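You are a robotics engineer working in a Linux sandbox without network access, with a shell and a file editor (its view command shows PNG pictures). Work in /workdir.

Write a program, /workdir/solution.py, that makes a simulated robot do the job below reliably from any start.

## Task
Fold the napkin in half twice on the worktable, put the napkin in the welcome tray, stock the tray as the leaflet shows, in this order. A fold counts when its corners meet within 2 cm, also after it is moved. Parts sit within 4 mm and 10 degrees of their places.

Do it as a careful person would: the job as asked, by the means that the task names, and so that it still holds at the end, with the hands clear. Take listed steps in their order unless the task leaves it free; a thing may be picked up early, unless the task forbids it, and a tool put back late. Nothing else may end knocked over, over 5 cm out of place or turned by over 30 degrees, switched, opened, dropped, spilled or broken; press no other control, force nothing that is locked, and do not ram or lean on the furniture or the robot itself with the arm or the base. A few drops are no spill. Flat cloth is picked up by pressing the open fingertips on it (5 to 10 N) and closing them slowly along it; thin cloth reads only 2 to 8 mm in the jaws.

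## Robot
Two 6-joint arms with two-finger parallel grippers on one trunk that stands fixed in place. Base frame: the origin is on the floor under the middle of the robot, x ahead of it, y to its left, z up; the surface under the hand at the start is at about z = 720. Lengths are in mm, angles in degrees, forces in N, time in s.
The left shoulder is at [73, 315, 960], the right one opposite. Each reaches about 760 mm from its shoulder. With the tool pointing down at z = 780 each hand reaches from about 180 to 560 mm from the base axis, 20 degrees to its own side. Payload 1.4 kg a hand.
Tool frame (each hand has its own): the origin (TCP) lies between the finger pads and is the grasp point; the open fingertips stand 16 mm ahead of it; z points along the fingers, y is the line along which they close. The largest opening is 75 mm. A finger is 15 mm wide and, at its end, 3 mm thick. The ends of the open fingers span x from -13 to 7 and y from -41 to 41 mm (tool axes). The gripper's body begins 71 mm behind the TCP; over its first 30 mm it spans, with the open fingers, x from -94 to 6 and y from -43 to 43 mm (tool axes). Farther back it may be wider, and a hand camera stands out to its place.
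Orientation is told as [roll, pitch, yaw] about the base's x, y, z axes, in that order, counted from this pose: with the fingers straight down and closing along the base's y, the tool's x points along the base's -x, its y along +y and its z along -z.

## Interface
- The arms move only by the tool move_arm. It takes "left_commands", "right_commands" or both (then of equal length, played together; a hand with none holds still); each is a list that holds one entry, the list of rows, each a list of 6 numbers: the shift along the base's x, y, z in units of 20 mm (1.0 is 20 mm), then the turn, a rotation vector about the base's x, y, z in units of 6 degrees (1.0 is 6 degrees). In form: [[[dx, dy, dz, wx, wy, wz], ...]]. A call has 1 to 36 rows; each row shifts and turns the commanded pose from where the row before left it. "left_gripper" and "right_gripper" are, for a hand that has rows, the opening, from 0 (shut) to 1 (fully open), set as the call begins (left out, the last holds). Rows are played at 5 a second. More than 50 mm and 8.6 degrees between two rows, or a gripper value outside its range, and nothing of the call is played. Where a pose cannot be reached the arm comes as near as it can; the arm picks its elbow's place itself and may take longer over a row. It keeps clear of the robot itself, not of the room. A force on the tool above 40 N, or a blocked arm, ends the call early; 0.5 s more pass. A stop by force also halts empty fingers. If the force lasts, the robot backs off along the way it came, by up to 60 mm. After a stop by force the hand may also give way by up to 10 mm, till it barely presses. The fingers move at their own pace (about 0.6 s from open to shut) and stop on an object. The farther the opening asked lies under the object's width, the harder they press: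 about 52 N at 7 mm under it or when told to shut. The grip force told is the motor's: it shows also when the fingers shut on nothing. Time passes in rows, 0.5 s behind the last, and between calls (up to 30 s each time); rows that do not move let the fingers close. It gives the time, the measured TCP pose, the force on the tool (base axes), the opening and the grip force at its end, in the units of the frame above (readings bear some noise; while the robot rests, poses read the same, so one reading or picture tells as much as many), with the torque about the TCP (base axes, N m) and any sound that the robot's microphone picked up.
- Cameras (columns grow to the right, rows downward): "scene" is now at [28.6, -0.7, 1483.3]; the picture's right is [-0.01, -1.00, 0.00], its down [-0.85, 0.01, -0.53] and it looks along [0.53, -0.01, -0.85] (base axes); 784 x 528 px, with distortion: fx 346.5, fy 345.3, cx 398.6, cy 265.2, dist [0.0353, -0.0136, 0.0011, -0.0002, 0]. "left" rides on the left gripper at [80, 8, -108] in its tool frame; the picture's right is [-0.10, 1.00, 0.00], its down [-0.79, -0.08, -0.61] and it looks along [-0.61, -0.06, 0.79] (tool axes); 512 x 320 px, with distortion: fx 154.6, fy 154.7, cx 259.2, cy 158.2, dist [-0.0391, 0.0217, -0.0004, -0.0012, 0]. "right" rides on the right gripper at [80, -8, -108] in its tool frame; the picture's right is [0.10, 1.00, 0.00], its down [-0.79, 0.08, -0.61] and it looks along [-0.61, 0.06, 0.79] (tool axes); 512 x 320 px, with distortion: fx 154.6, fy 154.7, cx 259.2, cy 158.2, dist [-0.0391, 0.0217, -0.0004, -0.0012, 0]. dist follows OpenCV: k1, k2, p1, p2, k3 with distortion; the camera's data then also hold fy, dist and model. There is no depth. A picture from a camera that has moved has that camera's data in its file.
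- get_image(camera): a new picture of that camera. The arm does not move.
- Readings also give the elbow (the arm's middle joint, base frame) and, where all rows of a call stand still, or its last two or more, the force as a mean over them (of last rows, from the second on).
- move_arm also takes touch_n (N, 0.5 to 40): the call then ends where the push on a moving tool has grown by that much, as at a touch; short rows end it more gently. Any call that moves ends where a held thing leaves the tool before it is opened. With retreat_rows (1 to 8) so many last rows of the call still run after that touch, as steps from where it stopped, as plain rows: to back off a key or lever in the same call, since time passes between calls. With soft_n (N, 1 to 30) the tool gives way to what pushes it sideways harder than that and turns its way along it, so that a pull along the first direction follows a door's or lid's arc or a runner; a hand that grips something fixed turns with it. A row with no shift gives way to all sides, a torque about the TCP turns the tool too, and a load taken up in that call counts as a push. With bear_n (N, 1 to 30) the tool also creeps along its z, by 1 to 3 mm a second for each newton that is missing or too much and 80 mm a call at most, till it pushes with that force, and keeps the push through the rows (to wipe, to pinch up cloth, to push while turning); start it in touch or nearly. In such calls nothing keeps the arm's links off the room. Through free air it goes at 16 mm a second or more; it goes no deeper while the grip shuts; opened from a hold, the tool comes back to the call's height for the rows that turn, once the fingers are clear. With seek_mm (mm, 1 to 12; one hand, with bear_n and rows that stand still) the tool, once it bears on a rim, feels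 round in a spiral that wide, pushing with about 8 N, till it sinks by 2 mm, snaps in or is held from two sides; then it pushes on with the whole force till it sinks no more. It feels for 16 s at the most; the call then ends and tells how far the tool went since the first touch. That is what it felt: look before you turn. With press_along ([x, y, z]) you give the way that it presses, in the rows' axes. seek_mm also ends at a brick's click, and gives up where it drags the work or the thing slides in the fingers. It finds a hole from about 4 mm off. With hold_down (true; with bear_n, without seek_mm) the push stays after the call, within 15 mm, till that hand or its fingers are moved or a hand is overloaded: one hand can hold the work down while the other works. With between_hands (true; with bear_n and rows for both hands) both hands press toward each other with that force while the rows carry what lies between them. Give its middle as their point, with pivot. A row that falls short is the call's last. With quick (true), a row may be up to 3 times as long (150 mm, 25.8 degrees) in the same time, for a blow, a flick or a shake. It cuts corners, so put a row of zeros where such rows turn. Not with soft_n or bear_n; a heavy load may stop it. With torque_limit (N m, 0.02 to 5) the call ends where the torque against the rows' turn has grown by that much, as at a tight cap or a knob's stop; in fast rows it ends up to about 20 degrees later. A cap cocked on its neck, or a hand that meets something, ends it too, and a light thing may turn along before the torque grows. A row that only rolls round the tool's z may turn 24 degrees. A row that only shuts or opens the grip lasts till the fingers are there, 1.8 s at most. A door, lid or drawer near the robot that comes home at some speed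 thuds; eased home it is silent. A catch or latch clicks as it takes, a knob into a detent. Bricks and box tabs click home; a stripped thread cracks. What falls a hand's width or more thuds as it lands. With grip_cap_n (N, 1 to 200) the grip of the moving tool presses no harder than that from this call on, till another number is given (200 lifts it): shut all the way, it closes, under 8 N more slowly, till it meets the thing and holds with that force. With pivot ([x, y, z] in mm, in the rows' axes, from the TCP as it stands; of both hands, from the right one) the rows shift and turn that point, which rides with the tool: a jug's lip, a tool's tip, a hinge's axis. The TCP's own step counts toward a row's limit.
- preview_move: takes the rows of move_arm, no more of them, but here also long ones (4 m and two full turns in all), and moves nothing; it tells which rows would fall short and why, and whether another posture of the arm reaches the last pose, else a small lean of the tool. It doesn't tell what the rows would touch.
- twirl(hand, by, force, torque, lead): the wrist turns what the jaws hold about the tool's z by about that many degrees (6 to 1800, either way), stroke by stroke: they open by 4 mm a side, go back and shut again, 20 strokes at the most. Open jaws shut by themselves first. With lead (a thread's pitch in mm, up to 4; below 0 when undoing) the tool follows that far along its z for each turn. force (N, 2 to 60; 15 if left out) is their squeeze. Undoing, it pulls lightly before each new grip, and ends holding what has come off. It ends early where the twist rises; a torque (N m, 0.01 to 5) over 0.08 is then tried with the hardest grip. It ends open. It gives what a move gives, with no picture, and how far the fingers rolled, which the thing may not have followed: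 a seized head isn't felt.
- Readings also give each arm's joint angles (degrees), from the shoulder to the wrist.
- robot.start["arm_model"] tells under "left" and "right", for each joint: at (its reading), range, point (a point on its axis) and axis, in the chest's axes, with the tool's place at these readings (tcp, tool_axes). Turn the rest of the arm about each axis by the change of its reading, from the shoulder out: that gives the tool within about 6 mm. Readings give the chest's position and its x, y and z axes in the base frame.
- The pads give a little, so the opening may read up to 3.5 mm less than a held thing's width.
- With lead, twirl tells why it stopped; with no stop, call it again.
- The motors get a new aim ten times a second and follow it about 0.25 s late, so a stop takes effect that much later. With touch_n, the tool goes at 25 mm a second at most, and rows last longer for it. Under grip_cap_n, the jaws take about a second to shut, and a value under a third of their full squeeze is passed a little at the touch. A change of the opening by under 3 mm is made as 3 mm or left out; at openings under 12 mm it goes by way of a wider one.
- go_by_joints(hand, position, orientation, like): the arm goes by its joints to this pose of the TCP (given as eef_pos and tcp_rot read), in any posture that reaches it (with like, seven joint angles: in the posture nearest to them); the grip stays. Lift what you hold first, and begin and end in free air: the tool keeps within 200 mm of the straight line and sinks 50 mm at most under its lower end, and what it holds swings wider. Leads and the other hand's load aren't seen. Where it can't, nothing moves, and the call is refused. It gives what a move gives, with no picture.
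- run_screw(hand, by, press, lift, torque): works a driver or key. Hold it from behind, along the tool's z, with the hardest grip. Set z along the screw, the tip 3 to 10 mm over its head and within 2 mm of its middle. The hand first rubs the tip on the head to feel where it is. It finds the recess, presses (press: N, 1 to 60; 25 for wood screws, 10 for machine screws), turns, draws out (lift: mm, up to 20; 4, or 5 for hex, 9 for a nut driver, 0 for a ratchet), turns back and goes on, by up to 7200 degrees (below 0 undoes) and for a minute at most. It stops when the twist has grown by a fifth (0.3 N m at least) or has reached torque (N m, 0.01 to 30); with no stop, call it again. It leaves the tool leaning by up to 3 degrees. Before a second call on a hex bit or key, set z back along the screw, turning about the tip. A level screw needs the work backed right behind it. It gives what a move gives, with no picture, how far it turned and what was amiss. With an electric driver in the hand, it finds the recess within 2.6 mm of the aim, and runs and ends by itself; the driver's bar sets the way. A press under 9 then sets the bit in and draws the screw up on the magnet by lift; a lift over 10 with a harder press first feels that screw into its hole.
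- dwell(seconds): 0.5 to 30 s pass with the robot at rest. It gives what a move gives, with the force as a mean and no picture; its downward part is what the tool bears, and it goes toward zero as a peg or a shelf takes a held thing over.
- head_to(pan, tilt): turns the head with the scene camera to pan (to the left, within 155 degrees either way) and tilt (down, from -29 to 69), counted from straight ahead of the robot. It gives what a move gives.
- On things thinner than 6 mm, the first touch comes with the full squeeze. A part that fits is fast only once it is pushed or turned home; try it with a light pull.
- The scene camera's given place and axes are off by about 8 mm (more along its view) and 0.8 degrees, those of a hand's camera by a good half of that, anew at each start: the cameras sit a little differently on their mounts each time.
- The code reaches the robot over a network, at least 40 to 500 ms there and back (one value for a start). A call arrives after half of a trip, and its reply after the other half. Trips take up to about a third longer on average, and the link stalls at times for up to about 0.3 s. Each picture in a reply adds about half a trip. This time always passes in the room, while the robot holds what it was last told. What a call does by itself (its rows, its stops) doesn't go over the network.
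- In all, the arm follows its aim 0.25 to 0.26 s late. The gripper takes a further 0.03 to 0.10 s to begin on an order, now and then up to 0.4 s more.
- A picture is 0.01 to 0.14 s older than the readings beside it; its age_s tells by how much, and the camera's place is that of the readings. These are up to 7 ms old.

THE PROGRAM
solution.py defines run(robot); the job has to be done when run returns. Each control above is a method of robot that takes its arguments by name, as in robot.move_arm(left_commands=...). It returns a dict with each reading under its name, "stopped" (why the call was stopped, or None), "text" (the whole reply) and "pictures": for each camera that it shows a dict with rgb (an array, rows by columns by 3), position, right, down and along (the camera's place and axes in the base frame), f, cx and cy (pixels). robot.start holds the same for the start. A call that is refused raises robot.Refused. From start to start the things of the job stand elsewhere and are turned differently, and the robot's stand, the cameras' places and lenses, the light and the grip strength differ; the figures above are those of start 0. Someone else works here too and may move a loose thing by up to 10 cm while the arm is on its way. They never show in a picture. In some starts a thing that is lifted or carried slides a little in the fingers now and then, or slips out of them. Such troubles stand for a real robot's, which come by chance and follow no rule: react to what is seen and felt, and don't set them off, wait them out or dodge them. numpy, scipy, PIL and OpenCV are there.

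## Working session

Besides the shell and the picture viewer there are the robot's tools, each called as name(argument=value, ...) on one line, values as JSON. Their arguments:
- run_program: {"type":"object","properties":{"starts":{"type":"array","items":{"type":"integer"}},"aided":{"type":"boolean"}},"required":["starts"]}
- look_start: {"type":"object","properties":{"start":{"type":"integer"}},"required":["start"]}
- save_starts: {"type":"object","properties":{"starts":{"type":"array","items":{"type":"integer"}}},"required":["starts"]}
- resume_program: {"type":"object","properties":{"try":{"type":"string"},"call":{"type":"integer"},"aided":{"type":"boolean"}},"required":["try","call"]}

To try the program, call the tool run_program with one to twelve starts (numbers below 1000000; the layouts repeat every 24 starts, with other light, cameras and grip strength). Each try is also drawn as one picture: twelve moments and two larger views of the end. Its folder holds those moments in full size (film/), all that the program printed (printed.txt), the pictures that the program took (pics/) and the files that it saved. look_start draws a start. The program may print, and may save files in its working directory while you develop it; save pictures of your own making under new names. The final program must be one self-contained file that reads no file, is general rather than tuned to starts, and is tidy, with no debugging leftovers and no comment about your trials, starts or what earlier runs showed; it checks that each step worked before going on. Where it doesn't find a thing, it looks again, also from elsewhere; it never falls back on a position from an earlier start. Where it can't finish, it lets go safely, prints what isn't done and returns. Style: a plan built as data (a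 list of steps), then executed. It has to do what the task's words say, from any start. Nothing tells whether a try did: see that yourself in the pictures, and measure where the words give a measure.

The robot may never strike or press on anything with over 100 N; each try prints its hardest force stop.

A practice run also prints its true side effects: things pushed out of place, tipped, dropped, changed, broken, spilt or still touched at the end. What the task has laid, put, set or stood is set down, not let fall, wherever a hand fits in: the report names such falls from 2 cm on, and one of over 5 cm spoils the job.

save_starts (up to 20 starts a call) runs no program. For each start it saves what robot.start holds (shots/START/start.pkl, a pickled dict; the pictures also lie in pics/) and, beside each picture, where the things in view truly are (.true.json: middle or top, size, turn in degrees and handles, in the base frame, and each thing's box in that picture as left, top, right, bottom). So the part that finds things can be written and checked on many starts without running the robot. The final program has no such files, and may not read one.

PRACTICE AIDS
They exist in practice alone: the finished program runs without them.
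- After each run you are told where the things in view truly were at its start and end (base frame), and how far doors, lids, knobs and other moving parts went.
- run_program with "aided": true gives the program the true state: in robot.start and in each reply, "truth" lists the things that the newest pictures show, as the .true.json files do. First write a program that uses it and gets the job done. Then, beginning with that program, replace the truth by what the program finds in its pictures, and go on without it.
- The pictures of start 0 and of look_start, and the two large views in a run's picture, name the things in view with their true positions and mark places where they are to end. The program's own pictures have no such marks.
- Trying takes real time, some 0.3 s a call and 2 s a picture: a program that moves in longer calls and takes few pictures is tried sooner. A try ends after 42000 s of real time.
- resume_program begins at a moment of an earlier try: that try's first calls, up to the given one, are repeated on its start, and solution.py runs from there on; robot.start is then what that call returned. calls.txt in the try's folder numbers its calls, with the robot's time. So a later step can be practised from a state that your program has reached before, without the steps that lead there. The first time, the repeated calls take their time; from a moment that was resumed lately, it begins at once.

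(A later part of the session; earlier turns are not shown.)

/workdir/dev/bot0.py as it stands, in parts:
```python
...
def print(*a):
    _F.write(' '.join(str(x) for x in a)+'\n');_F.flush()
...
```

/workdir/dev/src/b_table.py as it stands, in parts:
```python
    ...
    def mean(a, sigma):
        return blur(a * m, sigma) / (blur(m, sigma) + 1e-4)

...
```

```bash
cd /workdir; cat dev/src/b_table.py dev/src/c_arms.py; cat dev/hs.py dev/build.py dev/mont.py; cat solution.py
```

```text
# ---------------------------------------------------------------- the table as a map

TABLE_Z = 720.0
TABLE_SIZE = np.array([800.0, 1230.0])
TABLE_THICK = 25.0
CELL = 2.0


def find_edge(view, middle, out, half, search):
    """Pixels on the straight edge near `middle` at which wood ends towards `out`."""
    along = np.cross(out, Z)
    s, t = np.arange(-search, search + 1.0), np.linspace(-half, half, 90)
    columns = np.arange(len(t))
    uv = view.project(middle + s[:, None, None] * out + t[None, :, None] * along)
    light = blur(logs(view.rgb)[..., :2].mean(-1), 0.6)
    drop = -np.gradient(blur(sample(light, uv), 0.8), axis=0) * view.shows(uv)
    yellow = blur(sample(view.rgb[..., 1].astype(np.float32) - view.rgb[..., 2], uv), 2)
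    merit = np.clip(drop, 0, 0.06) * np.clip(np.roll(yellow, 12, axis=0) / 45, 0, 1) ** 2
    lines = np.concatenate([np.clip(np.arange(len(s))[:, None] + np.round(slope * t).astype(int), 0, len(s) - 1)
                            for slope in np.linspace(-0.06, 0.06, 49)])
    rows = np.clip(lines[merit[lines, columns].sum(1).argmax()] + np.arange(-4, 5)[:, None], 0, len(s) - 1)
    w = np.maximum(drop[rows, columns], 0) ** 3
    good = w.max(0) > 0.012 ** 3
    if good.sum() < 5:
        raise Trouble('an edge of the table is not seen')
    at = (w * s[rows]).sum(0)[good] / w.sum(0)[good]
    return view.project(middle + at[:, None] * out + t[good, None] * along)


def level_on_table(view):
    """The head's view, corrected so that the table has its true shape, and the table's middle."""
    deep, wide = TABLE_SIZE
    under = TABLE_Z - TABLE_THICK
    near = find_edge(view, np.array([280, 0, under]), -X, 480, 120)
    x = np.median(view.on_plane(near, under)[:, 0])
    right = find_edge(view, np.array([x + deep / 2, -wide / 2 - 20, TABLE_Z]), -Y, deep / 2 - 20, 220)
    y = np.median(view.on_plane(right, TABLE_Z)[:, 1])
    left = find_edge(view, np.array([x + deep / 2, y + wide, TABLE_Z]), Y, deep / 2 - 20, 50)
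    far = find_edge(view, np.array([x + deep, y + 220, TABLE_Z]), X, 180, 50)
    edges = [(near, under, 0, -deep / 2, 1.0), (right, TABLE_Z, 1, -wide / 2, 1.0),
             (left, TABLE_Z, 1, wide / 2, 1.0), (far, TABLE_Z, 0, deep / 2, 3.0)]

    def gaps(a):
        v = view.moved(a[:3], np.radians(a[3:6]))
        spin = turn(np.radians(a[8]) * Z)
        return [(((v.on_plane(uv, z) - flat(a[6:8])) @ spin)[:, k] - at) / spread for uv, z, k, at, spread in edges]

    a = np.r_[np.zeros(6), x + deep / 2, y + wide / 2, 0]
    for loss in ('soft_l1', 'cauchy'):
        a = least_squares(lambda a: np.concatenate(gaps(a) + [a[:3] / 8, a[3:6] / 0.7, a[8:] / 0.3]),
                          a, loss=loss, f_scale=1.5).x
    if min((np.abs(g) < 1.5).sum() for g in gaps(a)[:3]) < 45 or abs(a[2]) > 45 or norm(a[3:6]) > 3.5:
        raise Trouble("the table's edges do not fit together")
    return view.moved(a[:3], np.radians(a[3:6])), a[6:8]


def bare_wood(rgb, seen):
    """Where a picture from above shows wood, knots included."""
    L = logs(rgb)
    red, yellow, light = blur(L[..., 0] - L[..., 1], 0.8), blur(L[..., 1] - L[..., 2], 0.8), L[..., 1]
    warm = seen & (yellow > 0.2) & (red > -0.05) & (light > 4.0)
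    if warm.sum() < 50:
        return warm
    red0, yellow0 = np.median(red[warm]), np.median(yellow[warm])
    wood = seen & (np.abs(red - red0) < 0.16) & (np.abs(yellow - yellow0) < 0.2) & (light > 3.8)
    _, labels, stats, _ = cv2.connectedComponentsWithStats((~wood).astype(np.uint8))
    for i in np.flatnonzero(stats[:, 4] < 330):
        left, top, w, h = stats[i, :4]
        box = np.s_[top:top + h, left:left + w]
        spot = labels[box] == i
        r = red[box][spot]
        if i and r.mean() > red0 and r.max() < red0 + 0.6 and yellow[box][spot].min() > 0.1 and seen[box][spot].all():
            wood[box] |= spot
    return shrink(wood, 2)


def grain(light, mask, fine, coarse):
    """The wood's pattern, free of shadows and exposure."""
    m = mask.astype(np.float32)

    def mean(a, sigma):
        return blur(a * m, sigma) / (blur(m, sigma) + 1e-4)

    band = (mean(light, fine) - mean(light, coarse)) * m
    return band / np.sqrt(mean(band * band, 3 * coarse) + 0.012 ** 2)


def brightness(rgb):
    return logs(rgb)[..., 1:].mean(-1)


class TableMap:
    """The table top from straight above."""

    def __init__(self, middle):
        self.low, self.high = middle - TABLE_SIZE / 2, middle + TABLE_SIZE / 2
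        x, y = np.meshgrid(*[np.arange(a, b - 1e-6, CELL) for a, b in zip(self.low, self.high)], indexing='ij')
        self.points = np.stack([x, y, np.full(x.shape, TABLE_Z)], -1)
        self.light = np.zeros(x.shape, np.float32)
        self.known = np.zeros(x.shape, bool)

    def add(self, view, covered):
        """Takes in the bare wood of a head picture where the map has none yet."""
        uv = view.project(self.points)
        rgb = sample(view.rgb.astype(np.float32), uv)
        bare = bare_wood(rgb, view.shows(uv)) & ~covered
        bare[:3] = bare[-3:] = bare[:, :3] = bare[:, -3:] = False
        light, both = brightness(rgb), bare & self.known
        light += blur((self.light - light) * both, 12) / (blur(both, 12) + 1e-4)
        self.light = np.where(self.known, self.light, light)
        self.known |= bare

    def locate(self, view, covered, search):
        """A hand's view moved to where it fits the map, how well it fits and the spread of its pose."""
        reach = min(2.3 * (view.p[2] - TABLE_Z), 420)
        (i, j), n = ((view.p[:2] - self.low) / CELL).astype(int), int(reach / CELL)
        box = np.s_[max(i - n, 0):max(i + n, 0), max(j - n, 0):max(j + n, 0)]
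        P, light = self.points[box], self.light[box]
        if min(light.shape) < 20:
            return view, 0.0, None
        usable = self.known[box] & ~covered[box] & (np.linalg.norm(P[..., :2] - view.p[:2], axis=-1) < reach)
        rgb = view.rgb.astype(np.float32)
        coloured = shrink(np.ptp(cv2.blur(rgb, (3, 3)), axis=-1) > 22, 2).astype(np.float32)

        def from_above(v, image, k=1):
            uv = v.project(P[::k, ::k])
            return sample(image, uv), v.shows(uv) & ((P[::k, ::k] - v.p) @ v.R[:, 2] > 20) & (sample(coloured, uv) > 0.9)

        if search:
            pad, soft, tries = 8, blur(brightness(rgb), 0.8), []
            target = np.pad(grain(cv2.blur(light, (2, 2))[::2, ::2], usable[::2, ::2], 0.8, 4), pad)
            back = -134 * view.R[:, 2]
            for spin in np.radians(list(itertools.product(np.arange(-6, 7, 2), repeat=3))):
                v = view.moved(turn(spin) @ back - back, spin)
                pattern = np.clip(grain(*from_above(v, soft, 2), 0.8, 4), -2, 2)
                _, top, _, at = cv2.minMaxLoc(cv2.matchTemplate(target, pattern, cv2.TM_CCORR))
                tries.append((top, v.moved((flat(at[::-1]) - flat([pad, pad])) * 2 * CELL)))
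            view = max(tries, key=lambda t: t[0])[1]
        for fine, coarse, rounds in ((2.5, 10, 5), (1.2, 5, 8)):
            image, seen = from_above(view, rgb)
            wood = bare_wood(image, seen) & usable
            use = shrink(wood, 1)
            if use.sum() < 400:
                return view, 0.0, None
            a = grain(light, wood, fine, coarse)
            for _ in range(rounds):
                b = grain(brightness(from_above(view, rgb)[0]), wood, fine, coarse)
                gx, gy = (g[use] for g in np.gradient((a + b) / 2, CELL))
                d = (P - view.p)[use]
                n = np.c_[gx, gy, -(gx * d[:, 0] + gy * d[:, 1]) / d[:, 2]]
                J, e = np.c_[n, np.cross(d, n)], (b - a)[use]
                w = 1 / (1 + (blur((b - a) ** 2, 4)[use] / 0.4) ** 2) / (1 + e * e)
                H = (J * w[:, None]).T @ J + np.diag([0.3, 0.3, 0.3, 3e3, 3e3, 3e3])
                step = np.linalg.solve(H, J.T @ (w * e))
                view = view.moved(step[:3], step[3:])
                if norm(step[:3]) < 0.1:
                    break
        fit = (a * b)[use].mean() / np.sqrt((a * a)[use].mean() * (b * b)[use].mean())
        return view, float(fit), 20 * np.linalg.inv(H)
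# ---------------------------------------------------------------- the arms

FULL_OPENING = 75.0
TIP = 16.0
# A joint stops this far short of its command, held by friction.
SLACK = np.radians([0.4, 1.15, 1.1, 0.7, 0.65, 0.65])
# The outlines of the two fingertips in the right hand's picture, in pixels from their apexes,
# and where such an apex is on the tool.
TIP_OUTLINES = [np.array([[-1, 4.3], [-3.2, 4.6], [-6.8, 8.1], [-17.2, 20], [-27.7, 28], [-1.1, 28], [-0.2, 20], [-0.2, 4.6]]),
                np.array([[1.3, 4.3], [-0.5, 4.6], [-1.8, 8.3], [-3.2, 12.3], [-3.6, 28], [23.3, 28], [15.3, 20], [3.1, 4.6]])]
TIP_APEXES = np.array([[8.4, -38.8, 17.8], [8.4, 38.8, 17.8]])


def find_tip(image, outline, expected):
    """The pixel of a fingertip's apex, dark before a bright ground, and how well it matches."""
    apex = np.array([27 if outline[:, 0].mean() < 0 else 16, 4])
    shape = np.zeros((30 * 8, 44 * 8), np.uint8)
    cv2.fillPoly(shape, [np.round((outline + apex + 0.5) * 8 - 0.5).astype(np.int32)], 255)
    shape = blur(cv2.resize(shape, (44, 30), interpolation=cv2.INTER_AREA), 0.9)
    u, v = np.round(expected - apex - 14).astype(int)
    score = cv2.matchTemplate(-np.clip(image[v:v + 58, u:u + 72], 70, 160), shape, cv2.TM_CCOEFF_NORMED)
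    _, top, _, at = cv2.minMaxLoc(cv2.resize(score, None, fx=10, fy=10, interpolation=cv2.INTER_CUBIC))
    return np.array([u, v]) + apex + (np.array(at) - 4.5) / 10, top


class Arm:
    """One arm: its readings, and what the pictures have taught about where it truly is."""

    def __init__(self, name, start):
        self.name, self.side = name, (1 if name == 'left' else -1)
        self.chain = Chain(start['arm_model'][name], np.array(start['chest position']))
        self.update(start)
        self.lag = np.zeros(6)
        camera = View(start['pictures'][name])
        p, R = self.read
        self.camera = camera.placed(R.T @ (camera.p - p), R.T @ camera.R)
        self.mount = np.zeros(3)
        self.open_pictures = []
        self.fixes = []
        self.weights = None

    def update(self, reply):
        roll, pitch, yaw = reply[self.name + '_tcp_rot']
        self.read = np.array(reply[self.name + '_eef_pos'], float), tool(yaw, -pitch, roll)
        q = np.radians(reply[self.name + '_joint angles'])[JOINTS]
        exact = self.chain.solve(self.read, q, -3)
        self.q = exact if exact is not None and np.abs(exact - q).max() < 0.01 else q
        self.opening = reply[self.name + '_opening']
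        self.squeeze = reply[self.name + '_finger_force']
        self.force = np.array(reply[self.name + '_contact_force'], float)

    def fit_mount(self):
        """Shifts the camera on the tool so that the fingertips are where its pictures show them."""
        image = np.percentile([rgb[..., 0] for rgb in self.open_pictures], 75, axis=0).astype(np.float32)
        outlines = TIP_OUTLINES if self.side < 0 else [o * [-1, 1] for o in TIP_OUTLINES[::-1]]
        found = [find_tip(image, o, uv) for o, uv in zip(outlines, self.camera.project(TIP_APEXES))]
        if min(match for _, match in found) > 0.9:
            tips = np.array([uv for uv, _ in found])
            self.mount = least_squares(lambda m: np.r_[(self.camera.moved(m).project(TIP_APEXES) - tips).ravel() / 0.3, m / 5],
                                       np.zeros(3)).x
            self.weights = None

    def _features(self, pose):
        return np.concatenate([pose[0] / 220, pose[1][:, 2] / 0.9, pose[1][:, 0] / 2.0])

    def _plane(self, pose):
        return turn(np.radians(bearing(pose[0] - self.chain.base)) * Z)

    @staticmethod
    def _kernel(a, b):
        d = ((a[:, None] - b[None]) ** 2).sum(-1)
        parts = np.stack([np.ones_like(d), np.exp(-d / 2), np.exp(-d / 0.08)])
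        spread = np.array([[6, 7, 0.8]] * 3 + [np.radians([3.5, 1.0, 0.12])] * 3)
        return np.tensordot(spread ** 2, parts, 1)

    def _learn(self):
        """Gaussian-process regression of the true pose's offset from the read one."""
        fixes, offsets, noise = self.fixes[-80:], [], []
        for age, (read, seen, spread) in enumerate(fixes[::-1]):
            R = seen.R @ self.camera.R.T
            lever = -R @ (self.camera.p + self.mount)
            S = self._plane(read).T
            offsets.append(np.r_[S @ (seen.p + lever - read[0]), S @ turn_of(R @ read[1].T)])
            T = np.block([[S, S @ np.cross(np.eye(3), lever).T], [np.zeros((3, 3)), S]])
            stale = np.r_[[1.0] * 3, np.radians([0.15] * 3)] * min(age, 1)
            noise.append(np.diag(T @ spread @ T.T) * (1 if age else 0.3) + stale ** 2)
        self.places = np.array([self._features(read) for read, _, _ in fixes[::-1]])
        K = self._kernel(self.places, self.places)
        self.weights = np.array([np.linalg.solve(K[k] + np.diag(np.array(noise)[:, k]), np.array(offsets)[:, k])
                                 for k in range(6)])

    def _offset(self, read):
        if not self.fixes:
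            return np.zeros(3), np.eye(3)
        if self.weights is None:
            self._learn()
        e = (self._kernel(self._features(read)[None], self.places)[:, 0] * self.weights).sum(1)
        S = self._plane(read)
        return S @ e[:3], turn(S @ e[3:])

    def to_true(self, read):
        shift, spin = self._offset(read)
        return read[0] + shift, spin @ read[1]

    def to_read(self, pose):
        read = pose
        for _ in range(3):
            shift, spin = self._offset(read)
            read = pose[0] - shift, spin.T @ pose[1]
        return read

    @property
    def pose(self):
        return self.to_true(self.read)

    def joints(self, pose, near=None, margin=3.0):
        return self.chain.solve(self.to_read(pose), near, margin)

    def view_from(self, pose, view):
        return view.placed(pose[0] + pose[1] @ (self.camera.p + self.mount), pose[1] @ self.camera.R)

    def along_line(self, *poses):
        """The joints' track for straight moves through the poses."""
        track, a = [self.q], self.pose
        for b in poses:
            n = int(max(norm(b[0] - a[0]) / 20, angle_between(a[1], b[1]) / 6)) + 1
            for t in np.arange(1, n + 1) / n:
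                q = self.joints(blend(a, b, t), track[-1], 0.5)
                if q is None:
                    raise Trouble(f'the {self.name} hand cannot reach {b[0].round()}')
                track.append(q)
            a = b
        return np.array(track)

    def along_joints(self, *stops):
        """The joints' track for even turns through the given joint angles."""
        track = [self.q]
        for q in stops:
            track.extend(np.linspace(track[-1], q, int(np.abs(q - track[-1]).max() / 0.08) + 2)[1:])
        return np.array(track)

    def effort(self, track, pace):
        """For each point of a track, the rows that it takes to get there."""
        poses = [self.chain.pose(q) for q in track]
        steps = [max(norm(b[0] - a[0]) / pace, angle_between(a[1], b[1]) / min(6.0, 0.3 * pace), 1e-6)
                 for a, b in zip(poses, poses[1:])]
        return np.r_[0, np.cumsum(steps)]

    def commands(self, track):
        """The joint commands that make the joints follow a track in spite of their friction."""
        lead, held, commands = self.lag.copy(), track[0].copy(), [track[0] + self.lag]
        for q in track[1:]:
            moving = np.abs(q - held) > np.radians(0.04)
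            way = np.sign(q - held)
            kept = (way * lead > 0.6 * SLACK) & (len(track) < 5)
            lead = np.where(moving & ~kept, way * SLACK * 0.95, lead)
            held = np.where(moving, q, held)
            commands.append(np.clip(q + lead, self.chain.low + 0.004, self.chain.high - 0.004))
        return np.array(commands)


def rows_between(poses):
    return np.array([np.r_[(b[0] - a[0]) / 20, np.degrees(turn_of(b[1] @ a[1].T)) / 6] for a, b in zip(poses, poses[1:])])


class Body:
    """The robot: moves in true poses, and pictures with their true cameras."""

    def __init__(self, robot):
        self.robot = robot
        self.left, self.right = Arm('left', robot.start), Arm('right', robot.start)
        self.arms = (self.left, self.right)

    def call(self, control, **arguments):
        try:
            reply = getattr(self.robot, control)(**arguments)
        except self.robot.Refused as refusal:
            raise Trouble(f'{control} was refused: {refusal}')
        if 'left_eef_pos' in reply:
            for arm in self.arms:
                arm.update(reply)
        return reply

    def picture(self, camera):
        return View(self.call('get_image', camera=camera)['pictures'][camera])

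    def play(self, tracks, pace=35.0, rest=0, grips=None, pressing=False, even=False, **options):
        """Plays joint tracks together. Returns whether a touch or a force ended them early."""
        efforts = {arm: arm.effort(track, pace) for arm, track in tracks.items()}
        n = int(np.ceil(max(e[-1] for e in efforts.values()) * (1 if even else 1.2)))
        while True:
            t = np.linspace(0, 1, n + 1)
            t = np.r_[t if even else t - 0.1 * np.sin(2 * np.pi * t) * min(1, 6 / n), np.ones(rest)]
            paths = {arm: np.array([np.interp(t * efforts[arm][-1], efforts[arm], q) for q in track.T]).T
                     for arm, track in tracks.items()}
            commands = {arm: arm.commands(path) for arm, path in paths.items()}
            rows = {arm: rows_between([arm.chain.pose(q) for q in c]) for arm, c in commands.items()}
            if all(np.linalg.norm(r[:, :3], axis=1).max() < 2.45 and np.linalg.norm(r[:, 3:], axis=1).max() < 1.4
                   for r in rows.values()):
                break
            n += 1 + n // 8
        for first in range(0, n + rest, 36):
            arguments = {arm.name + '_commands': [r[first:first + 36].tolist()] for arm, r in rows.items()}
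            arguments.update({arm.name + '_gripper': float(np.clip(g / FULL_OPENING, 0, 1)) for arm, g in (grips or {}).items()})
            reply = self.call('move_arm', **arguments, **options)
            if reply['stopped']:
                for arm in tracks:
                    arm.lag = np.zeros(6)
                return True
        for arm in tracks:
            arm.lag = commands[arm][-1] - arm.q
            if not pressing:
                last = paths[arm][n] - paths[arm][max(n - 4, 0)]
                sure = np.abs(last) > np.radians(1.0)
                give = np.radians(0.3)
                middle, half = np.where(sure, np.sign(last) * SLACK, 0), np.where(sure, give, SLACK + give)
                arm.lag = np.clip(arm.lag, middle - half, middle + half)
        return False

    def move(self, ways, **options):
        """Straight moves through poses, for one arm or both, that have to run to their end."""
        if self.play({arm: arm.along_line(*poses) for arm, poses in ways.items()}, **options):
            raise Trouble('a hand met something')

    def settle(self, goals, within=1.0, rounds=3):
        """Small moves until the hands are at their goals."""
        for _ in range(rounds):
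            off = {arm: [goal] for arm, goal in goals.items()
                   if norm(goal[0] - arm.pose[0]) > within or angle_between(goal[1], arm.pose[1]) > 0.8 * within}
            if not off:
                return
            self.move(off, pace=12, rest=1)

    def grip(self, openings, rows=2, **options):
        arguments = {}
        for arm, opening in openings.items():
            arguments[arm.name + '_commands'] = [[[0.0] * 6] * rows]
            arguments[arm.name + '_gripper'] = float(np.clip(opening / FULL_OPENING, 0, 1))
        return self.call('move_arm', **arguments, **options)

    def look(self, arm, table, covered):
        """A hand's picture with its true camera. Its match with the map teaches the arm where it is."""
        given = self.picture(arm.name)
        R = given.R @ arm.camera.R.T
        read = given.p - R @ arm.camera.p, R
        if arm.opening > FULL_OPENING - 1 and len(arm.open_pictures) < 10:
            arm.open_pictures.append(given.rgb)
            arm.fit_mount()
        guess = arm.view_from(arm.to_true(read), given)
        settled = len(arm.fixes) > 2
        view, fit, spread = table.locate(guess, covered, not arm.fixes)
        if arm.fixes and fit < 0.6 and not settled:
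            view, fit, spread = table.locate(guess, covered, True)
        close = norm(view.p - guess.p) < 25 and angle_between(view.R, guess.R) < 3
        self.last_fit = fit, view, guess, spread
        if fit > 0.62 and (close or not settled or fit > 0.8):
            arm.fixes.append((read, view, spread * (0.3 / (1.1 - fit)) ** -2))
            arm.weights = None
        return arm.view_from(arm.to_true(read), given)
"""dev harness: logging wrappers round the built module"""
import sys,pickle,time,os,traceback
sys.path.insert(0,'/workdir/dev')
import sol
from sol import *
np.set_printoptions(precision=1,suppress=True,linewidth=200)
_F=None; STATE=dict(n=0,t=0,truth=None,t0=time.time(),pics=[])
def log(*a):
    global _F
    if _F is None: _F=open('log.txt','w')
    _F.write(f"[{STATE['n']} {STATE['t']:.0f}s {time.time()-STATE['t0']:.0f}r] "+' '.join(str(x) for x in a)+'\n');_F.flush()
_call=Body.call
def call(self,control,**k):
    r=_call(self,control,**k); STATE['n']+=1; STATE['t']=r.get('time_s',STATE['t'])
    if r.get('truth') is not None: STATE['truth']=r['truth']
    if control!='preview_move':
      for l in r['text'].split('\n'):
        if any(w in l for w in('reach','sound','touch','left the','slip','heard')): log('   !',l[:160])
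    if r['stopped']: log('   stopped',r['stopped'])
    return r
Body.call=call
def truth(name):
    T=[t for t in STATE['truth'] or [] if t['name']==name and 'centre' in t]
    return T[0] if T else None
def ypl(R):
    a=Rotation.from_matrix(R@DOWN.T).as_euler('xyz',degrees=True); return np.array([a[2],-a[1],a[0]])
def keep(view,tag,**k):
    STATE['pics'].append(dict(n=STATE['n'],view=view,tag=tag,truth=STATE['truth'],**k))
_look=Body.look
def look(self,arm,*a,**k):
    v=_look(self,arm,*a,**k); fit,w,g,sp=self.last_fit
    log(f'  look {arm.name} fit {fit:.2f} innov',w.p-g.p,np.degrees(turn_of(w.R@g.R.T)),'resid',w.p-v.p,'at',arm.pose[0],ypl(arm.pose[1]),'mount',arm.mount)
    keep(v,arm.name,pose=arm.pose,read=arm.read,opening=arm.opening,fit=fit,raw=w)
    return v
Body.look=look
def dump(): pickle.dump(STATE['pics'],open('pics.pkl','wb'))
def guarded(f):
    def run(robot):
        if 'arm_model' not in robot.start:
            pass
        try: f(robot)
        except Exception: log(traceback.format_exc()); print('EXC',traceback.format_exc()[-300:])
        finally: dump()
    return run
import glob,sys
src='\n\n'.join(open(f).read() for f in sorted(glob.glob('/workdir/dev/src/*.py')))
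open('/workdir/dev/sol.py','w').write(src)
if 'final' in sys.argv: open('/workdir/solution.py','w').write(src)
import sys,glob
from PIL import Image,ImageDraw
def mont(files,out,cols=3,scale=1.0,crop=None):
    ims=[Image.open(f).convert('RGB') for f in files]
    if crop: ims=[i.crop(crop) for i in ims]
    w=int(min(i.width for i in ims)*scale);h=int(min(i.height for i in ims)*scale)
    W=Image.new('RGB',(w*cols,h*((len(ims)+cols-1)//cols)))
    for k,(i,f) in enumerate(zip(ims,files)):
        i=i.resize((w,h),Image.LANCZOS);ImageDraw.Draw(i).text((3,3),f.split('/')[-1][:-4],fill=(0,255,0))
        W.paste(i,((k%cols)*w,(k//cols)*h))
    W.save(out)
if __name__=='__main__':
    cols=int(sys.argv[1]);scale=float(sys.argv[2]);a=sys.argv[3:];crop=None
    if ',' in a[0]: crop=tuple(map(int,a[0].split(',')));a=a[1:]
    mont(a,'/workdir/dev/a.png',cols,scale,crop)
import sys; sys.path.insert(0,'/workdir/dev')
from hs import *
@guarded
def run(robot):
    b=Body(robot); L,R=b.arms; rng=np.random.default_rng(0); rec=[]
    def play(tr,tag,**k):
        pre={a:(a.q.copy(),a.lag.copy(),a.commands(t[[0,-1]])[-1]) for a,t in tr.items()}
        lags={}
        oc=Arm.commands
        def cm(self,t):
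            c=oc(self,t); lags[self]=c; return c
        Arm.commands=cm; b.play(tr,**k); Arm.commands=oc
        for a,t in tr.items(): rec.append((a.name,tag,t[-1],pre[a][0],pre[a][1],lags[a][-1],a.q.copy(),a.lag.copy()))
    for i in range(14):
        G={a:(np.array([rng.uniform(330,500),a.side*rng.uniform(150,400),rng.uniform(880,900)]),tool(rng.uniform(-40,40),rng.uniform(0,30))) for a in b.arms}
        Q={a:a.joints(g) for a,g in G.items()}
        if any(q is None for q in Q.values()): continue
        play({a:a.along_joints(q) for a,q in Q.items()},'far',rest=1)
        for k in range(3): play({a:np.array([a.q,q]) for a,q in Q.items()},'fix',rest=1,pace=12)
        play({a:np.array([a.q,a.q]) for a,q in Q.items()},'rest',rest=1)
        play({a:a.along_line(shifted(g,-30*Z)) for a,g in G.items()},'down',rest=1,pace=10)
    pickle.dump(rec,open('rec.pkl','wb'))
```

View /workdir/start0/pics/000_scene.png

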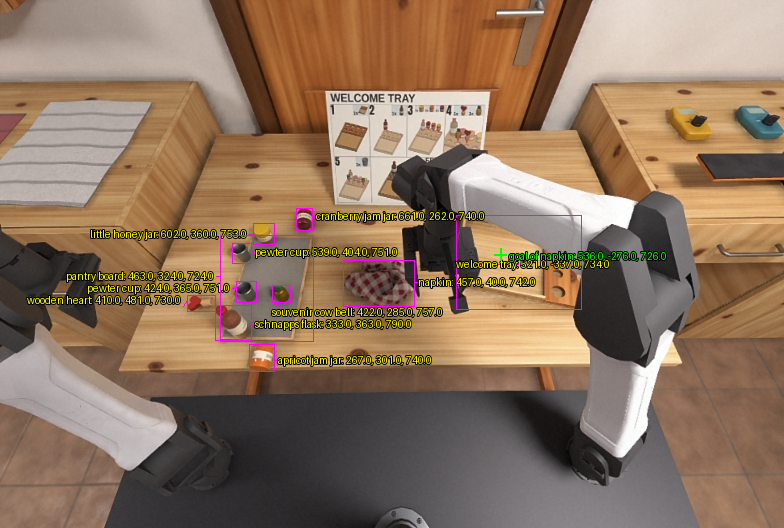

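```bash
cd /workdir; ls runs runs/006*; head -c 3000 dev/truth.txt; cat shots/0/pics/000_scene.true.json | head -c 3500; ls shots/0/pics; cat runs/006*/log.txt | head -60; nproc; free -g
```

```text
runs:
003_start0
004_start18
004_start5
005_start19
005_start2
005_start44
005_start8
006_start18
007_start18
007_start8

runs/006_start18:
calls.txt
film
film.png
log.txt
pics
pics.pkl
printed.txt
solution.py
--- 0
  napkin [457.0, 40.0, 742.0] 780.0 0.2 [[462.0, 38.0, 720.0], [503.0, -40.0, 725.0], [401.0, 6.0, 721.0], [464.0, 132.0, 721.0]]
   worktable [660, -5, 720] [1230, 800] -90 
   welcome tray [536, -276, 726] [212, 214] 166 
   welcome tray [521, -337, 734] [228, 356, 28] 166 0
   schnapps flask [333, 363, 790] [40, 40, 122] -149 0
   cranberry jam jar [661, 262, 740] [40, 40, 48] -86 90
   apricot jam jar [267, 301, 740] [40, 40, 48] 87 90
   little honey jar [602, 360, 753] [40, 40, 48] -122 0
   pewter cup [539, 404, 751] [36, 35, 44] 52 0
   pewter cup [424, 365, 751] [36, 35, 44] -92 0
   souvenir cow bell [422, 285, 757] [32, 32, 56] -92 0
   wooden heart [410, 481, 730] [38, 22, 60] 179 99
   pantry board [463, 324, 724] [170, 300, 9] -92 0
--- 1
  napkin [457.0, -60.0, 742.0] 780.0 0.2 [[462.0, -62.0, 720.0], [503.0, -140.0, 725.0], [401.0, -94.0, 721.0], [464.0, 32.0, 721.0]]
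   worktable [660, -105, 720] [1230, 800] -90 
   welcome tray [431, -384, 726] [212, 214] -90 
   welcome tray [494, -384, 734] [228, 356, 28] -90 0
   schnapps flask [609, 392, 740] [40, 40, 122] 180 90
   cranberry jam jar [654, 196, 740] [40, 40, 48] 95 90
   apricot jam jar [322, 159, 753] [40, 40, 48] 1 0
   little honey jar [534, 312, 753] [40, 40, 48] -153 0
   pewter cup [360, 285, 751] [36, 35, 44] 122 0
   pewter cup [420, 270, 751] [36, 35, 44] -90 0
   souvenir cow bell [420, 190, 757] [32, 32, 56] -90 0
   wooden heart [369, 155, 759] [38, 22, 60] 92 0
   pantry board [460, 230, 724] [170, 300, 9] -90 0
--- 2
  napkin [507.0, 90.0, 742.0] 780.0 0.2 [[512.0, 88.0, 720.0], [553.0, 10.0, 725.0], [451.0, 56.0, 721.0], [514.0, 182.0, 721.0]]
   worktable [710, 45, 720] [1230, 800] -90 
   welcome tray [589, -256, 726] [212, 214] 158 
   welcome tray [565, -314, 734] [228, 356, 28] 158 0
   schnapps flask [622, 447, 790] [40, 40, 122] -78 0
   cranberry jam jar [638, 369, 753] [40, 40, 48] -78 0
   apricot jam jar [387, 305, 753] [40, 40, 48] -1 0
   little honey jar [565, 354, 753] [40, 40, 48] -78 0
   pewter cup [501, 464, 751] [36, 35, 44] 85 0
   pewter cup [429, 436, 751] [36, 35, 44] -13 0
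   souvenir cow bell [446, 292, 757] [32, 32, 56] 97 0
   wooden heart [394, 359, 759] [38, 22, 60] -172 0
   pantry board [522, 386, 724] [170, 300, 9] -78 0
--- 3
  napkin [457.0, 40.0, 742.0] 780.0 0.2 [[462.0, 38.0, 720.0], [503.0, -40.0, 725.0], [401.0, 6.0, 721.0], [464.0, 132.0, 721.0]]
   worktable [660, -5, 720] [1230, 800] -90 
   welcome tray [536, -342, 726] [212, 214] 124 
   welcome tray [484, -378, 734] [228, 356, 28] 124 0
   schnapps flask [494, 492, 740] [40, 40, 122] -1 90
   cranberry jam jar [652, 255, 740] [40, 40, 48] 93 90
   apricot jam jar [351, 200, 740] [40, 40, 48] 1 90
   little honey jar [495, 290, 753] [40, 40, 48] -90 0
   pewter cup [495, 370, 751] [36, 35, 44] -90 0
   pewter cup [367, 412, 751] [36, 35, 44] 123 0
   souvenir cow bell [420, 290, 757] [32, 32, 56] -90 0
   wooden heart [280, 363, 730] [38, 22, 60] 129 99
   pan{"time_s": 0.0, "things": [{"name": "napkin", "centre": [457.0, 40.0, 742.0], "corners": [[454.0, 139.0, 728.0], [414.0, -21.0, 762.0], [503.0, -40.0, 725.0], [512.0, 93.0, 746.0]], "top_z": 780.0, "own_corners": [[462.0, 38.0, 720.0], [503.0, -40.0, 725.0], [401.0, 6.0, 721.0], [464.0, 132.0, 721.0]], "lies_open": 0.2, "box": [343, 260, 414, 306]}, {"name": "worktable", "top": [660.0, -5.0, 720.0], "size": [1230.0, 800.0], "yaw": -90.0}, {"name": "welcome tray", "top": [536.0, -276.0, 726.0], "size": [212.0, 214.0], "yaw": 166.0}, {"name": "welcome tray", "centre": [521.0, -337.0, 734.0], "size": [228.0, 356.0, 28.0], "yaw": 166.0, "tilt": 0, "foot_top_z": [720.0, 748.0], "box": [456, 215, 581, 309]}, {"name": "schnapps flask", "centre": [333.0, 363.0, 790.0], "size": [40.0, 40.0, 122.0], "yaw": -149.0, "tilt": 0, "foot_top_z": [729.0, 851.0], "box": [215, 305, 251, 340]}, {"name": "cranberry jam jar", "centre": [661.0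, 262.0, 740.0], "size": [40.0, 40.0, 48.0], "yaw": -86.0, "tilt": 90, "foot_top_z": [717.0, 763.0], "box": [296, 208, 312, 230]}, {"name": "apricot jam jar", "centre": [267.0, 301.0, 740.0], "size": [40.0, 40.0, 48.0], "yaw": 87.0, "tilt": 90, "foot_top_z": [717.0, 763.0], "box": [249, 344, 274, 371]}, {"name": "little honey jar", "centre": [602.0, 360.0, 753.0], "size": [40.0, 40.0, 48.0], "yaw": -122.0, "tilt": 0, "foot_top_z": [729.0, 777.0], "box": [253, 223, 274, 244]}, {"name": "pewter cup", "centre": [539.0, 404.0, 751.0], "size": [36.0, 35.0, 44.0], "yaw": 52.0, "tilt": 0, "foot_top_z": [729.0, 773.0], "box": [232, 243, 251, 263]}, {"name": "pewter cup", "centre": [424.0, 365.0, 751.0], "size": [36.0, 35.0, 44.0], "yaw": -92.0, "tilt": 0, "foot_top_z": [729.0, 773.0], "box": [236, 281, 256, 302]}, {"name": "souvenir cow bell", "centre": [422.0, 285.0, 757.0], "size": [32.0, 32.0, 56.0], "yaw": -92.0, "tilt": 0, "foot_top_z": [729.0, 785.0], "box": [272, 285, 290, 302]}, {"name": "wooden heart", "centre": [410.0, 481.0, 730.0], "size": [38.0, 22.0, 60.0], "yaw": 179.0, "tilt": 99, "foot_top_z": [714.0, 745.0], "box": [187, 295, 215, 311]}, {"name": "pantry board", "centre": [463.0, 324.0, 724.0], "size": [170.0, 300.0, 9.0], "yaw": -92.0, "tilt": 0, "foot_top_z": [720.0, 729.0], "box": [220, 235, 313, 341]}]}000_left.json
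000_left.png
000_left.true.json
000_right.json
000_right.png
000_right.true.json
000_scene.json
000_scene.png
000_scene.true.json
[3 7s 7r] map off [-5.  -4.9  0. ]
[4 13s 12r] err [-1.  -2.5 -1.5]
[5 13s 15r]   look left fit 0.84 innov [ 3.7 -4.7 -6.6] [ 0.4 -2.6 -0.4] resid [ 0. -0. -0.] at [404.3 152.9 894.9] [-27.1   2.1   1.6] mount [0. 0. 0.]
[8 20s 21r] settled [-0.  -0.1 -0.3]
[9 20s 22r]   look left fit 0.83 innov [-0.4 -0.9 -0.8] [ 0.2 -0.1 -0.2] resid [-0.  -0.1 -0.1] at [392.7 157.5 899.2] [-25.1  -0.1   0.1] mount [-2.9  3.3  0.5]
[10 24s 25r] err [-0.6  1.1 -0.8]
[11 24s 27r]   look left fit 0.67 innov [-0.2  0.3 -0.1] [-0.3 -0.1  0.3] resid [-0.  0. -0.] at [397.3 140.7 849.7] [-69.1   0.   -0.2] mount [-2.4  3.3  0.6]
[12 26s 29r] settled [ 0.2  0.1 -0.7]
[13 26s 30r]   look left fit 0.76 innov [-0.3 -1.  -0.4] [-0.   0.2  0. ] resid [-0.  -0.1 -0. ] at [396.6 138.9 849. ] [-70.2  -0.2  -0.1] mount [-2.1  3.4  0.7]
[14 32s 35r] err [1.1 1.  1.8]
[15 32s 36r]   look left fit 0.82 innov [-1.7 -0.4 -2.4] [ 0.3 -0.3 -0.3] resid [-0. -0. -0.] at [457.  140.8 849.9] [19.5  0.5  0.3] mount [-2.2  3.3  0.7]
[15 32s 36r] settled [-0.   0.8 -0.1]
[16 32s 38r]   look left fit 0.83 innov [-0.  -0.5  0.1] [0.1 0.  0. ] resid [-0. -0. -0.] at [456.8 140.5 849.6] [19.5  0.5  0.3] mount [-2.3  3.3  0.3]
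[18 45s 48r] err [3.3 0.1 2.1]
[19 45s 51r]   look right fit 0.83 innov [1.3 3.8 1.8] [-0.5  1.1 -2.9] resid [ 0. -0.  0.] at [401.4 -80.5 902.3] [21.9 -1.2 -0.1] mount [0. 0. 0.]
[22 52s 57r] settled [ 1.  -2.3  0.8]
[23 52s 58r]   look right fit 0.89 innov [-0.8  1.  -0.1] [0.  0.  0.1] resid [-0.   0.1 -0. ] at [397.2 -81.3 900.6] [24.9 -0.1 -0.1] mount [0. 0. 0.]
[24 56s 62r] err [-3.6 -4.6 -0.6]
[25 56s 63r]   look right fit 0.77 innov [-2.2 -3.3  0.7] [-0.4  0.1 -0.3] resid [-0. -0.  0.] at [394.6 -66.6 841. ] [69.6 -1.1  0.2] mount [ 4.  -0.5 -9. ]
[28 61s 68r] settled [3.7 2.6 3.4]
[29 61s 69r]   look right fit 0.87 innov [ 0.4  0.5 -1. ] [-0.1  0.2  0. ] resid [ 0.  0. -0.] at [400.6 -57.  852.8] [70.   0.6 -0.5] mount [ 4.  -0.6 -8.5]
[30 67s 74r] err [ 1.6 -1.6  2.6]
[31 67s 75r]   look right fit 0.79 innov [-0.1 -0.1 -2.4] [-0.5 -0.4 -0.3] resid [-0.  0. -0.] at [459.  -63.2 850.8] [-20.5   0.7  -0.4] mount [ 3.9 -0.6 -8.6]
[34 72s 79r] settled [ 1.9  2.7 -1.1]
[35 72s 81r]   look right fit 0.80 innov [ 1.4 -1.9  0.2] [-0.2  0.1 -0.4] resid [ 0.2 -0.2 -0. ] at [459.3 -59.8 850. ] [-20.6   0.    0.3] mount [ 3.5 -0.2 -7.6]
[37 76s 85r]   look right fit 0.80 innov [ 1.5 -2.   0.8] [0.8 0.4 0.5] resid [ 0.  -0.1  0. ] at [496.3 -32.2 792.4] [30.1  8.4  0.7] mount [ 3.5 -0.2 -7.7]
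[41 81s 95r]   look right fit 0.85 innov [ 0.3  0.2 -1.7] [-0.   0.2 -0. ] resid [ 0.  -0.  -0.1] at [493.  -32.  786.7] [30.2  7.7 -0.1] mount [ 3.5 -0.2 -7.5]
[43 85s 99r]    stopped stopped in row 1 (right hand): the force on the tool changed by as much as was asked; the commanded pose now lies on the row's line, as far along as the tool got
[43 85s 99r] touch True [492.4 -32.7 785.7] [-1.  -0.5 -0.2]
[44 85s 100r]   look right fit 0.78 innov [-0.7 -0.4  0.4] [ 0.1 -0.1  0.2] resid [-0.1 -0.1 -0.1] at [491.9 -32.7 786.4] [30.4  7.5 -0. ] mount [ 3.5 -0.2 -7.5]
[45 91s 104r] grip 0.0 32.8 [495.9 -30.3 776.2] [-4.6 -2.9  1.2]
[46 91s 105r]   look right fit 0.89 innov [0.4 0.9 1.1] [0. 0. 0.] resid [-0.   0.1  0.1] at [496.3 -29.4 777.2] [30.3  8.2  0. ] mount [ 3.5 -0.2 -7.5]
[47 91s 107r] NAP [456.0, 40.0, 742.0] 0.2 [[462.0, 38.0, 720.0], [503.0, -40.0, 725.0], [401.0, 6.0, 721.0], [464.0, 132.0, 721.0]]
[48 95s 114r] lift [426.3  17.9 779.8] 0.0 [ 5.7  5.2 -1.4]
[49 95s 116r] NAP [447.0, 49.0, 738.0] 0.22 [[462.0, 38.0, 720.0], [504.0, -38.0, 726.0], [417.0, -2.0, 721.0], [464.0, 132.0, 722.0]]
[50 98s 122r] lift [431.5  20.1 879.1] 0.0 [-4.9 -4.7 -2. ]
[51 98s 123r] NAP [447.0, 49.0, 738.0] 0.22 [[462.0, 38.0, 720.0], [504.0, -38.0, 726.0], [418.0, -2.0, 721.0], [464.0, 132.0, 722.0]]
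[52 101s 126r] lift [426.9  18.9 940. ] 0.0 [4.9 4.2 1.7]
[53 101s 127r] NAP [447.0, 49.0, 738.0] 0.22 [[462.0, 38.0, 720.0], [504.0, -38.0, 726.0], [418.0, -2.0, 721.0], [464.0, 132.0, 722.0]]
[54 104s 129r] lift [ 428.9   20.9 1038.8] 0.0 [3.2 2.7 3.2]
[55 104s 130r] NAP [447.0, 49.0, 738.0] 0.22 [[462.0, 38.0, 720.0], [504.0, -38.0, 726.0], [418.0, -2.0, 721.0], [464.0, 132.0, 722.0]]
[56 108s 133r] lift [ 430.9   22.  1118.6] 0.0 [3.6 2.9 2.8]
[57 108s 134r] NAP [447.0, 49.0, 738.0] 0.22 [[462.0, 38.0, 720.0], [504.0, -38.0, 726.0], [418.0, -2.0, 721.0], [464.0, 132.0, 722.0]]
[58 108s 135r]   look right fit 0.00 innov [0. 0. 0.] [0. 0. 0.] resid [0. 0. 0.] at [ 430.9   22.  1118.6] [30.7 53.9 -0.5] mount [ 3.5 -0.2 -7.5]
[60 115s 142r]   look left fit 0.83 innov [-3.2 -1.4  3.5] [0.2 0.1 1.1] resid [-0. -0.  0.] at [330.8 259.7 900.4] [-47.5  49.9   0. ] mount [-2.3  3.3  0.3]
2
               total        used        free      shared  buff/cache   available
Mem:               3           0           3           0           0           3
Swap:              0           0           0
```

View /workdir/runs/006_start18/film.png

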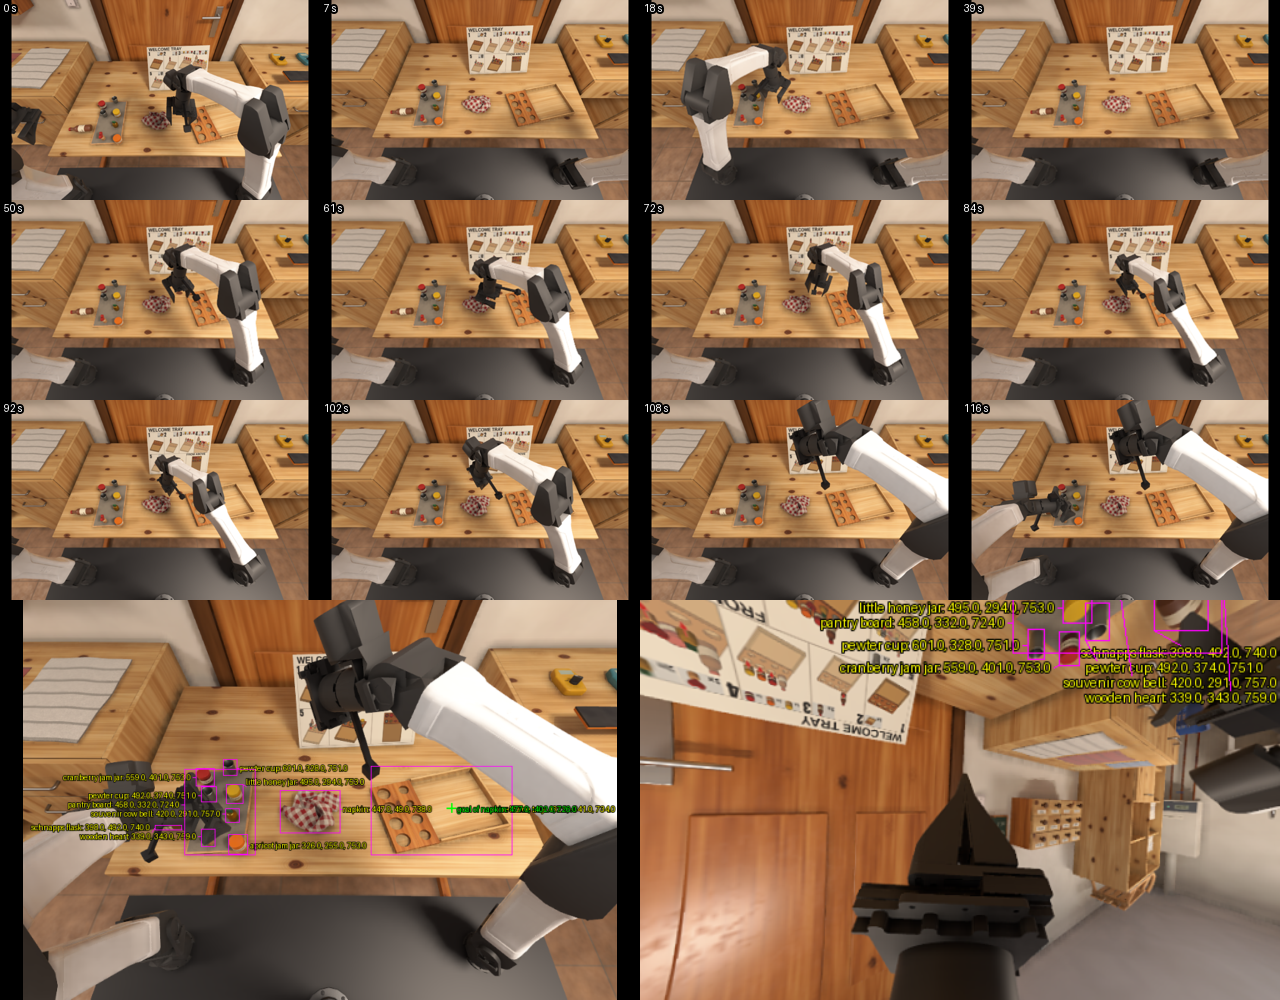

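```bash
cd /workdir; cat runs/006*/solution.py; ls runs/006*/pics runs/006*/film; python dev/mont.py 3 1.0 $(ls runs/006*/pics/*right.png | tail -9)
```

```text
import sys; sys.path.insert(0,'/workdir/dev')
from hs import *
@guarded
def run(robot):
    b=Body(robot); L,R=b.arms
    def jgo(goals,**k): b.play({a:a.along_joints(a.joints(g)) for a,g in goals.items()},**k)
    def park(a): return np.array([150,a.side*555,1000.]),tool(a.side*70,10)
    def scene():
        v=b.picture('scene').placed(head.p,head.R); keep(v,'scene'); t=truth('napkin')
        if t: log('NAP',t['centre'],t['lies_open'],t['own_corners'])
        return v
    jgo({a:park(a) for a in b.arms}); b.call('head_to',pan=0,tilt=58)
    head,mid=level_on_table(b.picture('scene'))
    off=flat(mid-[t for t in STATE['truth'] if t['name']=='worktable'][0]['top'][:2]); log('map off',off)
    head=head.moved(-off); M=TableMap(mid-off[:2])
    t=truth('welcome tray'); d=(M.points-t['centre'])@turn(np.radians(t['yaw'])*Z)
    cov=(abs(d[...,0])<140)&(abs(d[...,1])<200); M.add(head,cov)
    nap=truth('napkin'); N=np.array(nap['centre']); oc=np.array(nap['own_corners'])
    for a in b.arms:
        for p,Rr in [([N[0]-60,N[1]+a.side*120,900],tool(-a.side*25,0)),([N[0]-60,N[1]+a.side*100,850],tool(-a.side*70,0)),([N[0],N[1]+a.side*100,850],tool(a.side*20,0))]:
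            g=(np.array(p,float),Rr); jgo({a:g},rest=1); log('err',a.pose[0]-g[0]); b.look(a,M,cov)
            b.settle({a:g}); log('settled',a.pose[0]-g[0]); b.look(a,M,cov)
        if a is L: jgo({a:park(a)})
    c=oc[1]; g=(at_height(c+[-8,8,0],790),tool(30,8)); b.move({R:[g]},rest=1); b.look(R,M,cov); b.settle({R:g}); b.look(R,M,cov)
    b.grip({R:45})
    st=b.play({R:R.along_line((at_height(g[0],725),g[1]))},pace=5,even=True,touch_n=4); log('touch',st,R.pose[0],R.force)
    b.look(R,M,cov)
    r=b.grip({R:0},rows=8,bear_n=6,grip_cap_n=30); log('grip',R.opening,R.squeeze,R.pose[0],R.force); b.look(R,M,cov); scene()
    for z in (800,880,960,1040,1120):
        b.move({R:[(np.array([430,N[1]-20,z]),tool(30,max(8,(z-850)/5)))]},pace=20,rest=2); log('lift',R.pose[0],R.opening,R.force); scene()
    b.look(R,M,cov)
    jgo({L:(np.array([330,250,900.]),tool(-50,50))},rest=1); b.look(L,M,cov)
runs/006_start18/film:
00_0s.png
01_7s.png
02_18s.png
03_39s.png
04_50s.png
05_61s.png
06_72s.png
07_84s.png
08_92s.png
09_102s.png
10_108s.png
11_116s.png

runs/006_start18/pics:
000_left.json
000_left.png
000_right.json
000_right.png
000_scene.json
000_scene.png
004_scene.json
004_scene.png
007_left.json
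007_left.png
012_left.json
012_left.png
015_left.json
015_left.png
017_left.json
017_left.png
020_left.json
020_left.png
021_left.json
021_left.png
026_right.json
026_right.png
031_right.json
031_right.png
034_right.json
034_right.png
039_right.json
039_right.png
042_right.json
042_right.png
047_right.json
047_right.png
049_right.json
049_right.png
054_right.json
054_right.png
058_right.json
058_right.png
061_right.json
061_right.png
062_scene.json
062_scene.png
064_scene.json
064_scene.png
066_scene.json
066_scene.png
068_scene.json
068_scene.png
070_scene.json
070_scene.png
072_scene.json
072_scene.png
073_right.json
073_right.png
076_left.json
076_left.png
```

```bash
cd /workdir; cat dev/t6.py; cat > dev/t7.py <<'E'
import pickle,glob,numpy as np
np.set_printoptions(precision=2,suppress=True,linewidth=200)
rec=[]
for f in glob.glob('runs/007*/rec.pkl'): rec+=pickle.load(open(f,'rb'))
# name,tag,target,q0,lag0,cmd,q1,lag1
for j in range(6):
    out=[]
    for kind in ('rev','same'):
        A=[]
        for n,tag,t,q0,l0,c,q1,l1 in rec:
            if tag!='fix': continue
            dc=np.degrees(c[j]-(q0[j]+l0[j])); dq=np.degrees(q1[j]-q0[j]); s=np.sign(dc); L0=np.degrees(l0[j])*s
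            if abs(dc)<.02: continue
            if (L0<0)==(kind=='rev'): A.append((abs(dc),dq*s,L0,np.degrees(c[j]-q1[j])*s))
        A=np.array(A); m=A[:,1]>.03
        if m.sum()>3:
            k=np.polyfit(A[m,2],A[m,3],1)
            out.append(f"{kind} n={len(A)} moved={m.sum()} newlag {A[m,3].mean():.2f}+-{A[m,3].std():.2f} dl {(A[m,3]-A[m,2]).mean():.2f}+-{(A[m,3]-A[m,2]).std():.2f} slope {k[0]:.2f} res {(A[m,3]-np.polyval(k,A[m,2])).std():.2f} minmove {np.percentile(A[m,1],10):.2f}")
    print(j,*out,sep='\n   ')
E
python dev/t7.py
```

```text
import sys,pickle,glob; sys.path.insert(0,'/workdir/dev')
from sol import *
np.set_printoptions(precision=2,suppress=True,linewidth=190)
rec=[]
for f in sorted(glob.glob(sys.argv[1]+'*/rec.pkl')): rec+=pickle.load(open(f,'rb'))
for j in range(6):
    A=np.degrees([[x[2][j]-x[3][j],x[4][j],x[5][j]-x[3][j]-x[4][j],x[6][j]-x[3][j],x[5][j]-x[6][j]] for x in rec]); tag=np.array([x[1] for x in rec])
    want,l0,dc,dq,l1=A.T; s=np.sign(want); act=abs(want)>.04
    out=f'J{j+1} '
    for name,m in (('far',(tag=='far')&(abs(want)>2)),('down',(tag=='down')&(abs(want)>1)),('rev',(tag=='fix')&act&(s*l0<0)),('same',(tag=='fix')&act&(s*l0>0.6*np.degrees(SLACK[j]))),('held',(tag=='fix')&~act)):
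        if m.sum()>3: out+=f'| {name} n{m.sum()} lag {np.mean((s*l1)[m]):.2f}±{np.std((s*l1)[m]):.2f} dlag {np.mean((s*(l1-l0))[m]):.2f}±{np.std((s*(l1-l0))[m]):.2f} '
    print(out)
    m=(tag=='fix')&act&(s*l0>0.6*np.degrees(SLACK[j])); o=np.argsort(abs(want[m]))[::max(1,m.sum()//11)]
    print('   same want',abs(want[m])[o],'got',(s*dq)[m][o])
0
   rev n=110 moved=104 newlag 0.23+-0.13 dl 0.48+-0.11 slope 0.66 res 0.10 minmove 0.20
   same n=41 moved=31 newlag 0.52+-0.12 dl -0.03+-0.12 slope 0.48 res 0.11 minmove 0.06
1
   rev n=75 moved=62 newlag 1.06+-0.34 dl 2.07+-0.35 slope 0.41 res 0.33 minmove 0.06
   same n=79 moved=58 newlag 1.27+-0.18 dl -0.05+-0.15 slope 0.98 res 0.15 minmove 0.04
2
   rev n=118 moved=106 newlag 0.84+-0.28 dl 1.64+-0.28 slope 0.49 res 0.27 minmove 0.21
   same n=42 moved=37 newlag 1.05+-0.22 dl -0.21+-0.20 slope 0.89 res 0.20 minmove 0.14
3
   rev n=71 moved=53 newlag 0.68+-0.22 dl 1.19+-0.21 slope 0.58 res 0.20 minmove 0.08
   same n=83 moved=74 newlag 0.71+-0.21 dl -0.17+-0.20 slope 0.81 res 0.20 minmove 0.08
4
   rev n=87 moved=75 newlag 0.59+-0.14 dl 1.08+-0.14 slope 0.51 res 0.13 minmove 0.09
   same n=62 moved=51 newlag 0.67+-0.18 dl -0.11+-0.16 slope 0.86 res 0.16 minmove 0.06
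5
   rev n=89 moved=73 newlag 0.57+-0.16 dl 1.07+-0.16 slope 0.49 res 0.15 minmove 0.09
   same n=66 moved=64 newlag 0.62+-0.16 dl -0.17+-0.15 slope 0.63 res 0.15 minmove 0.09
```

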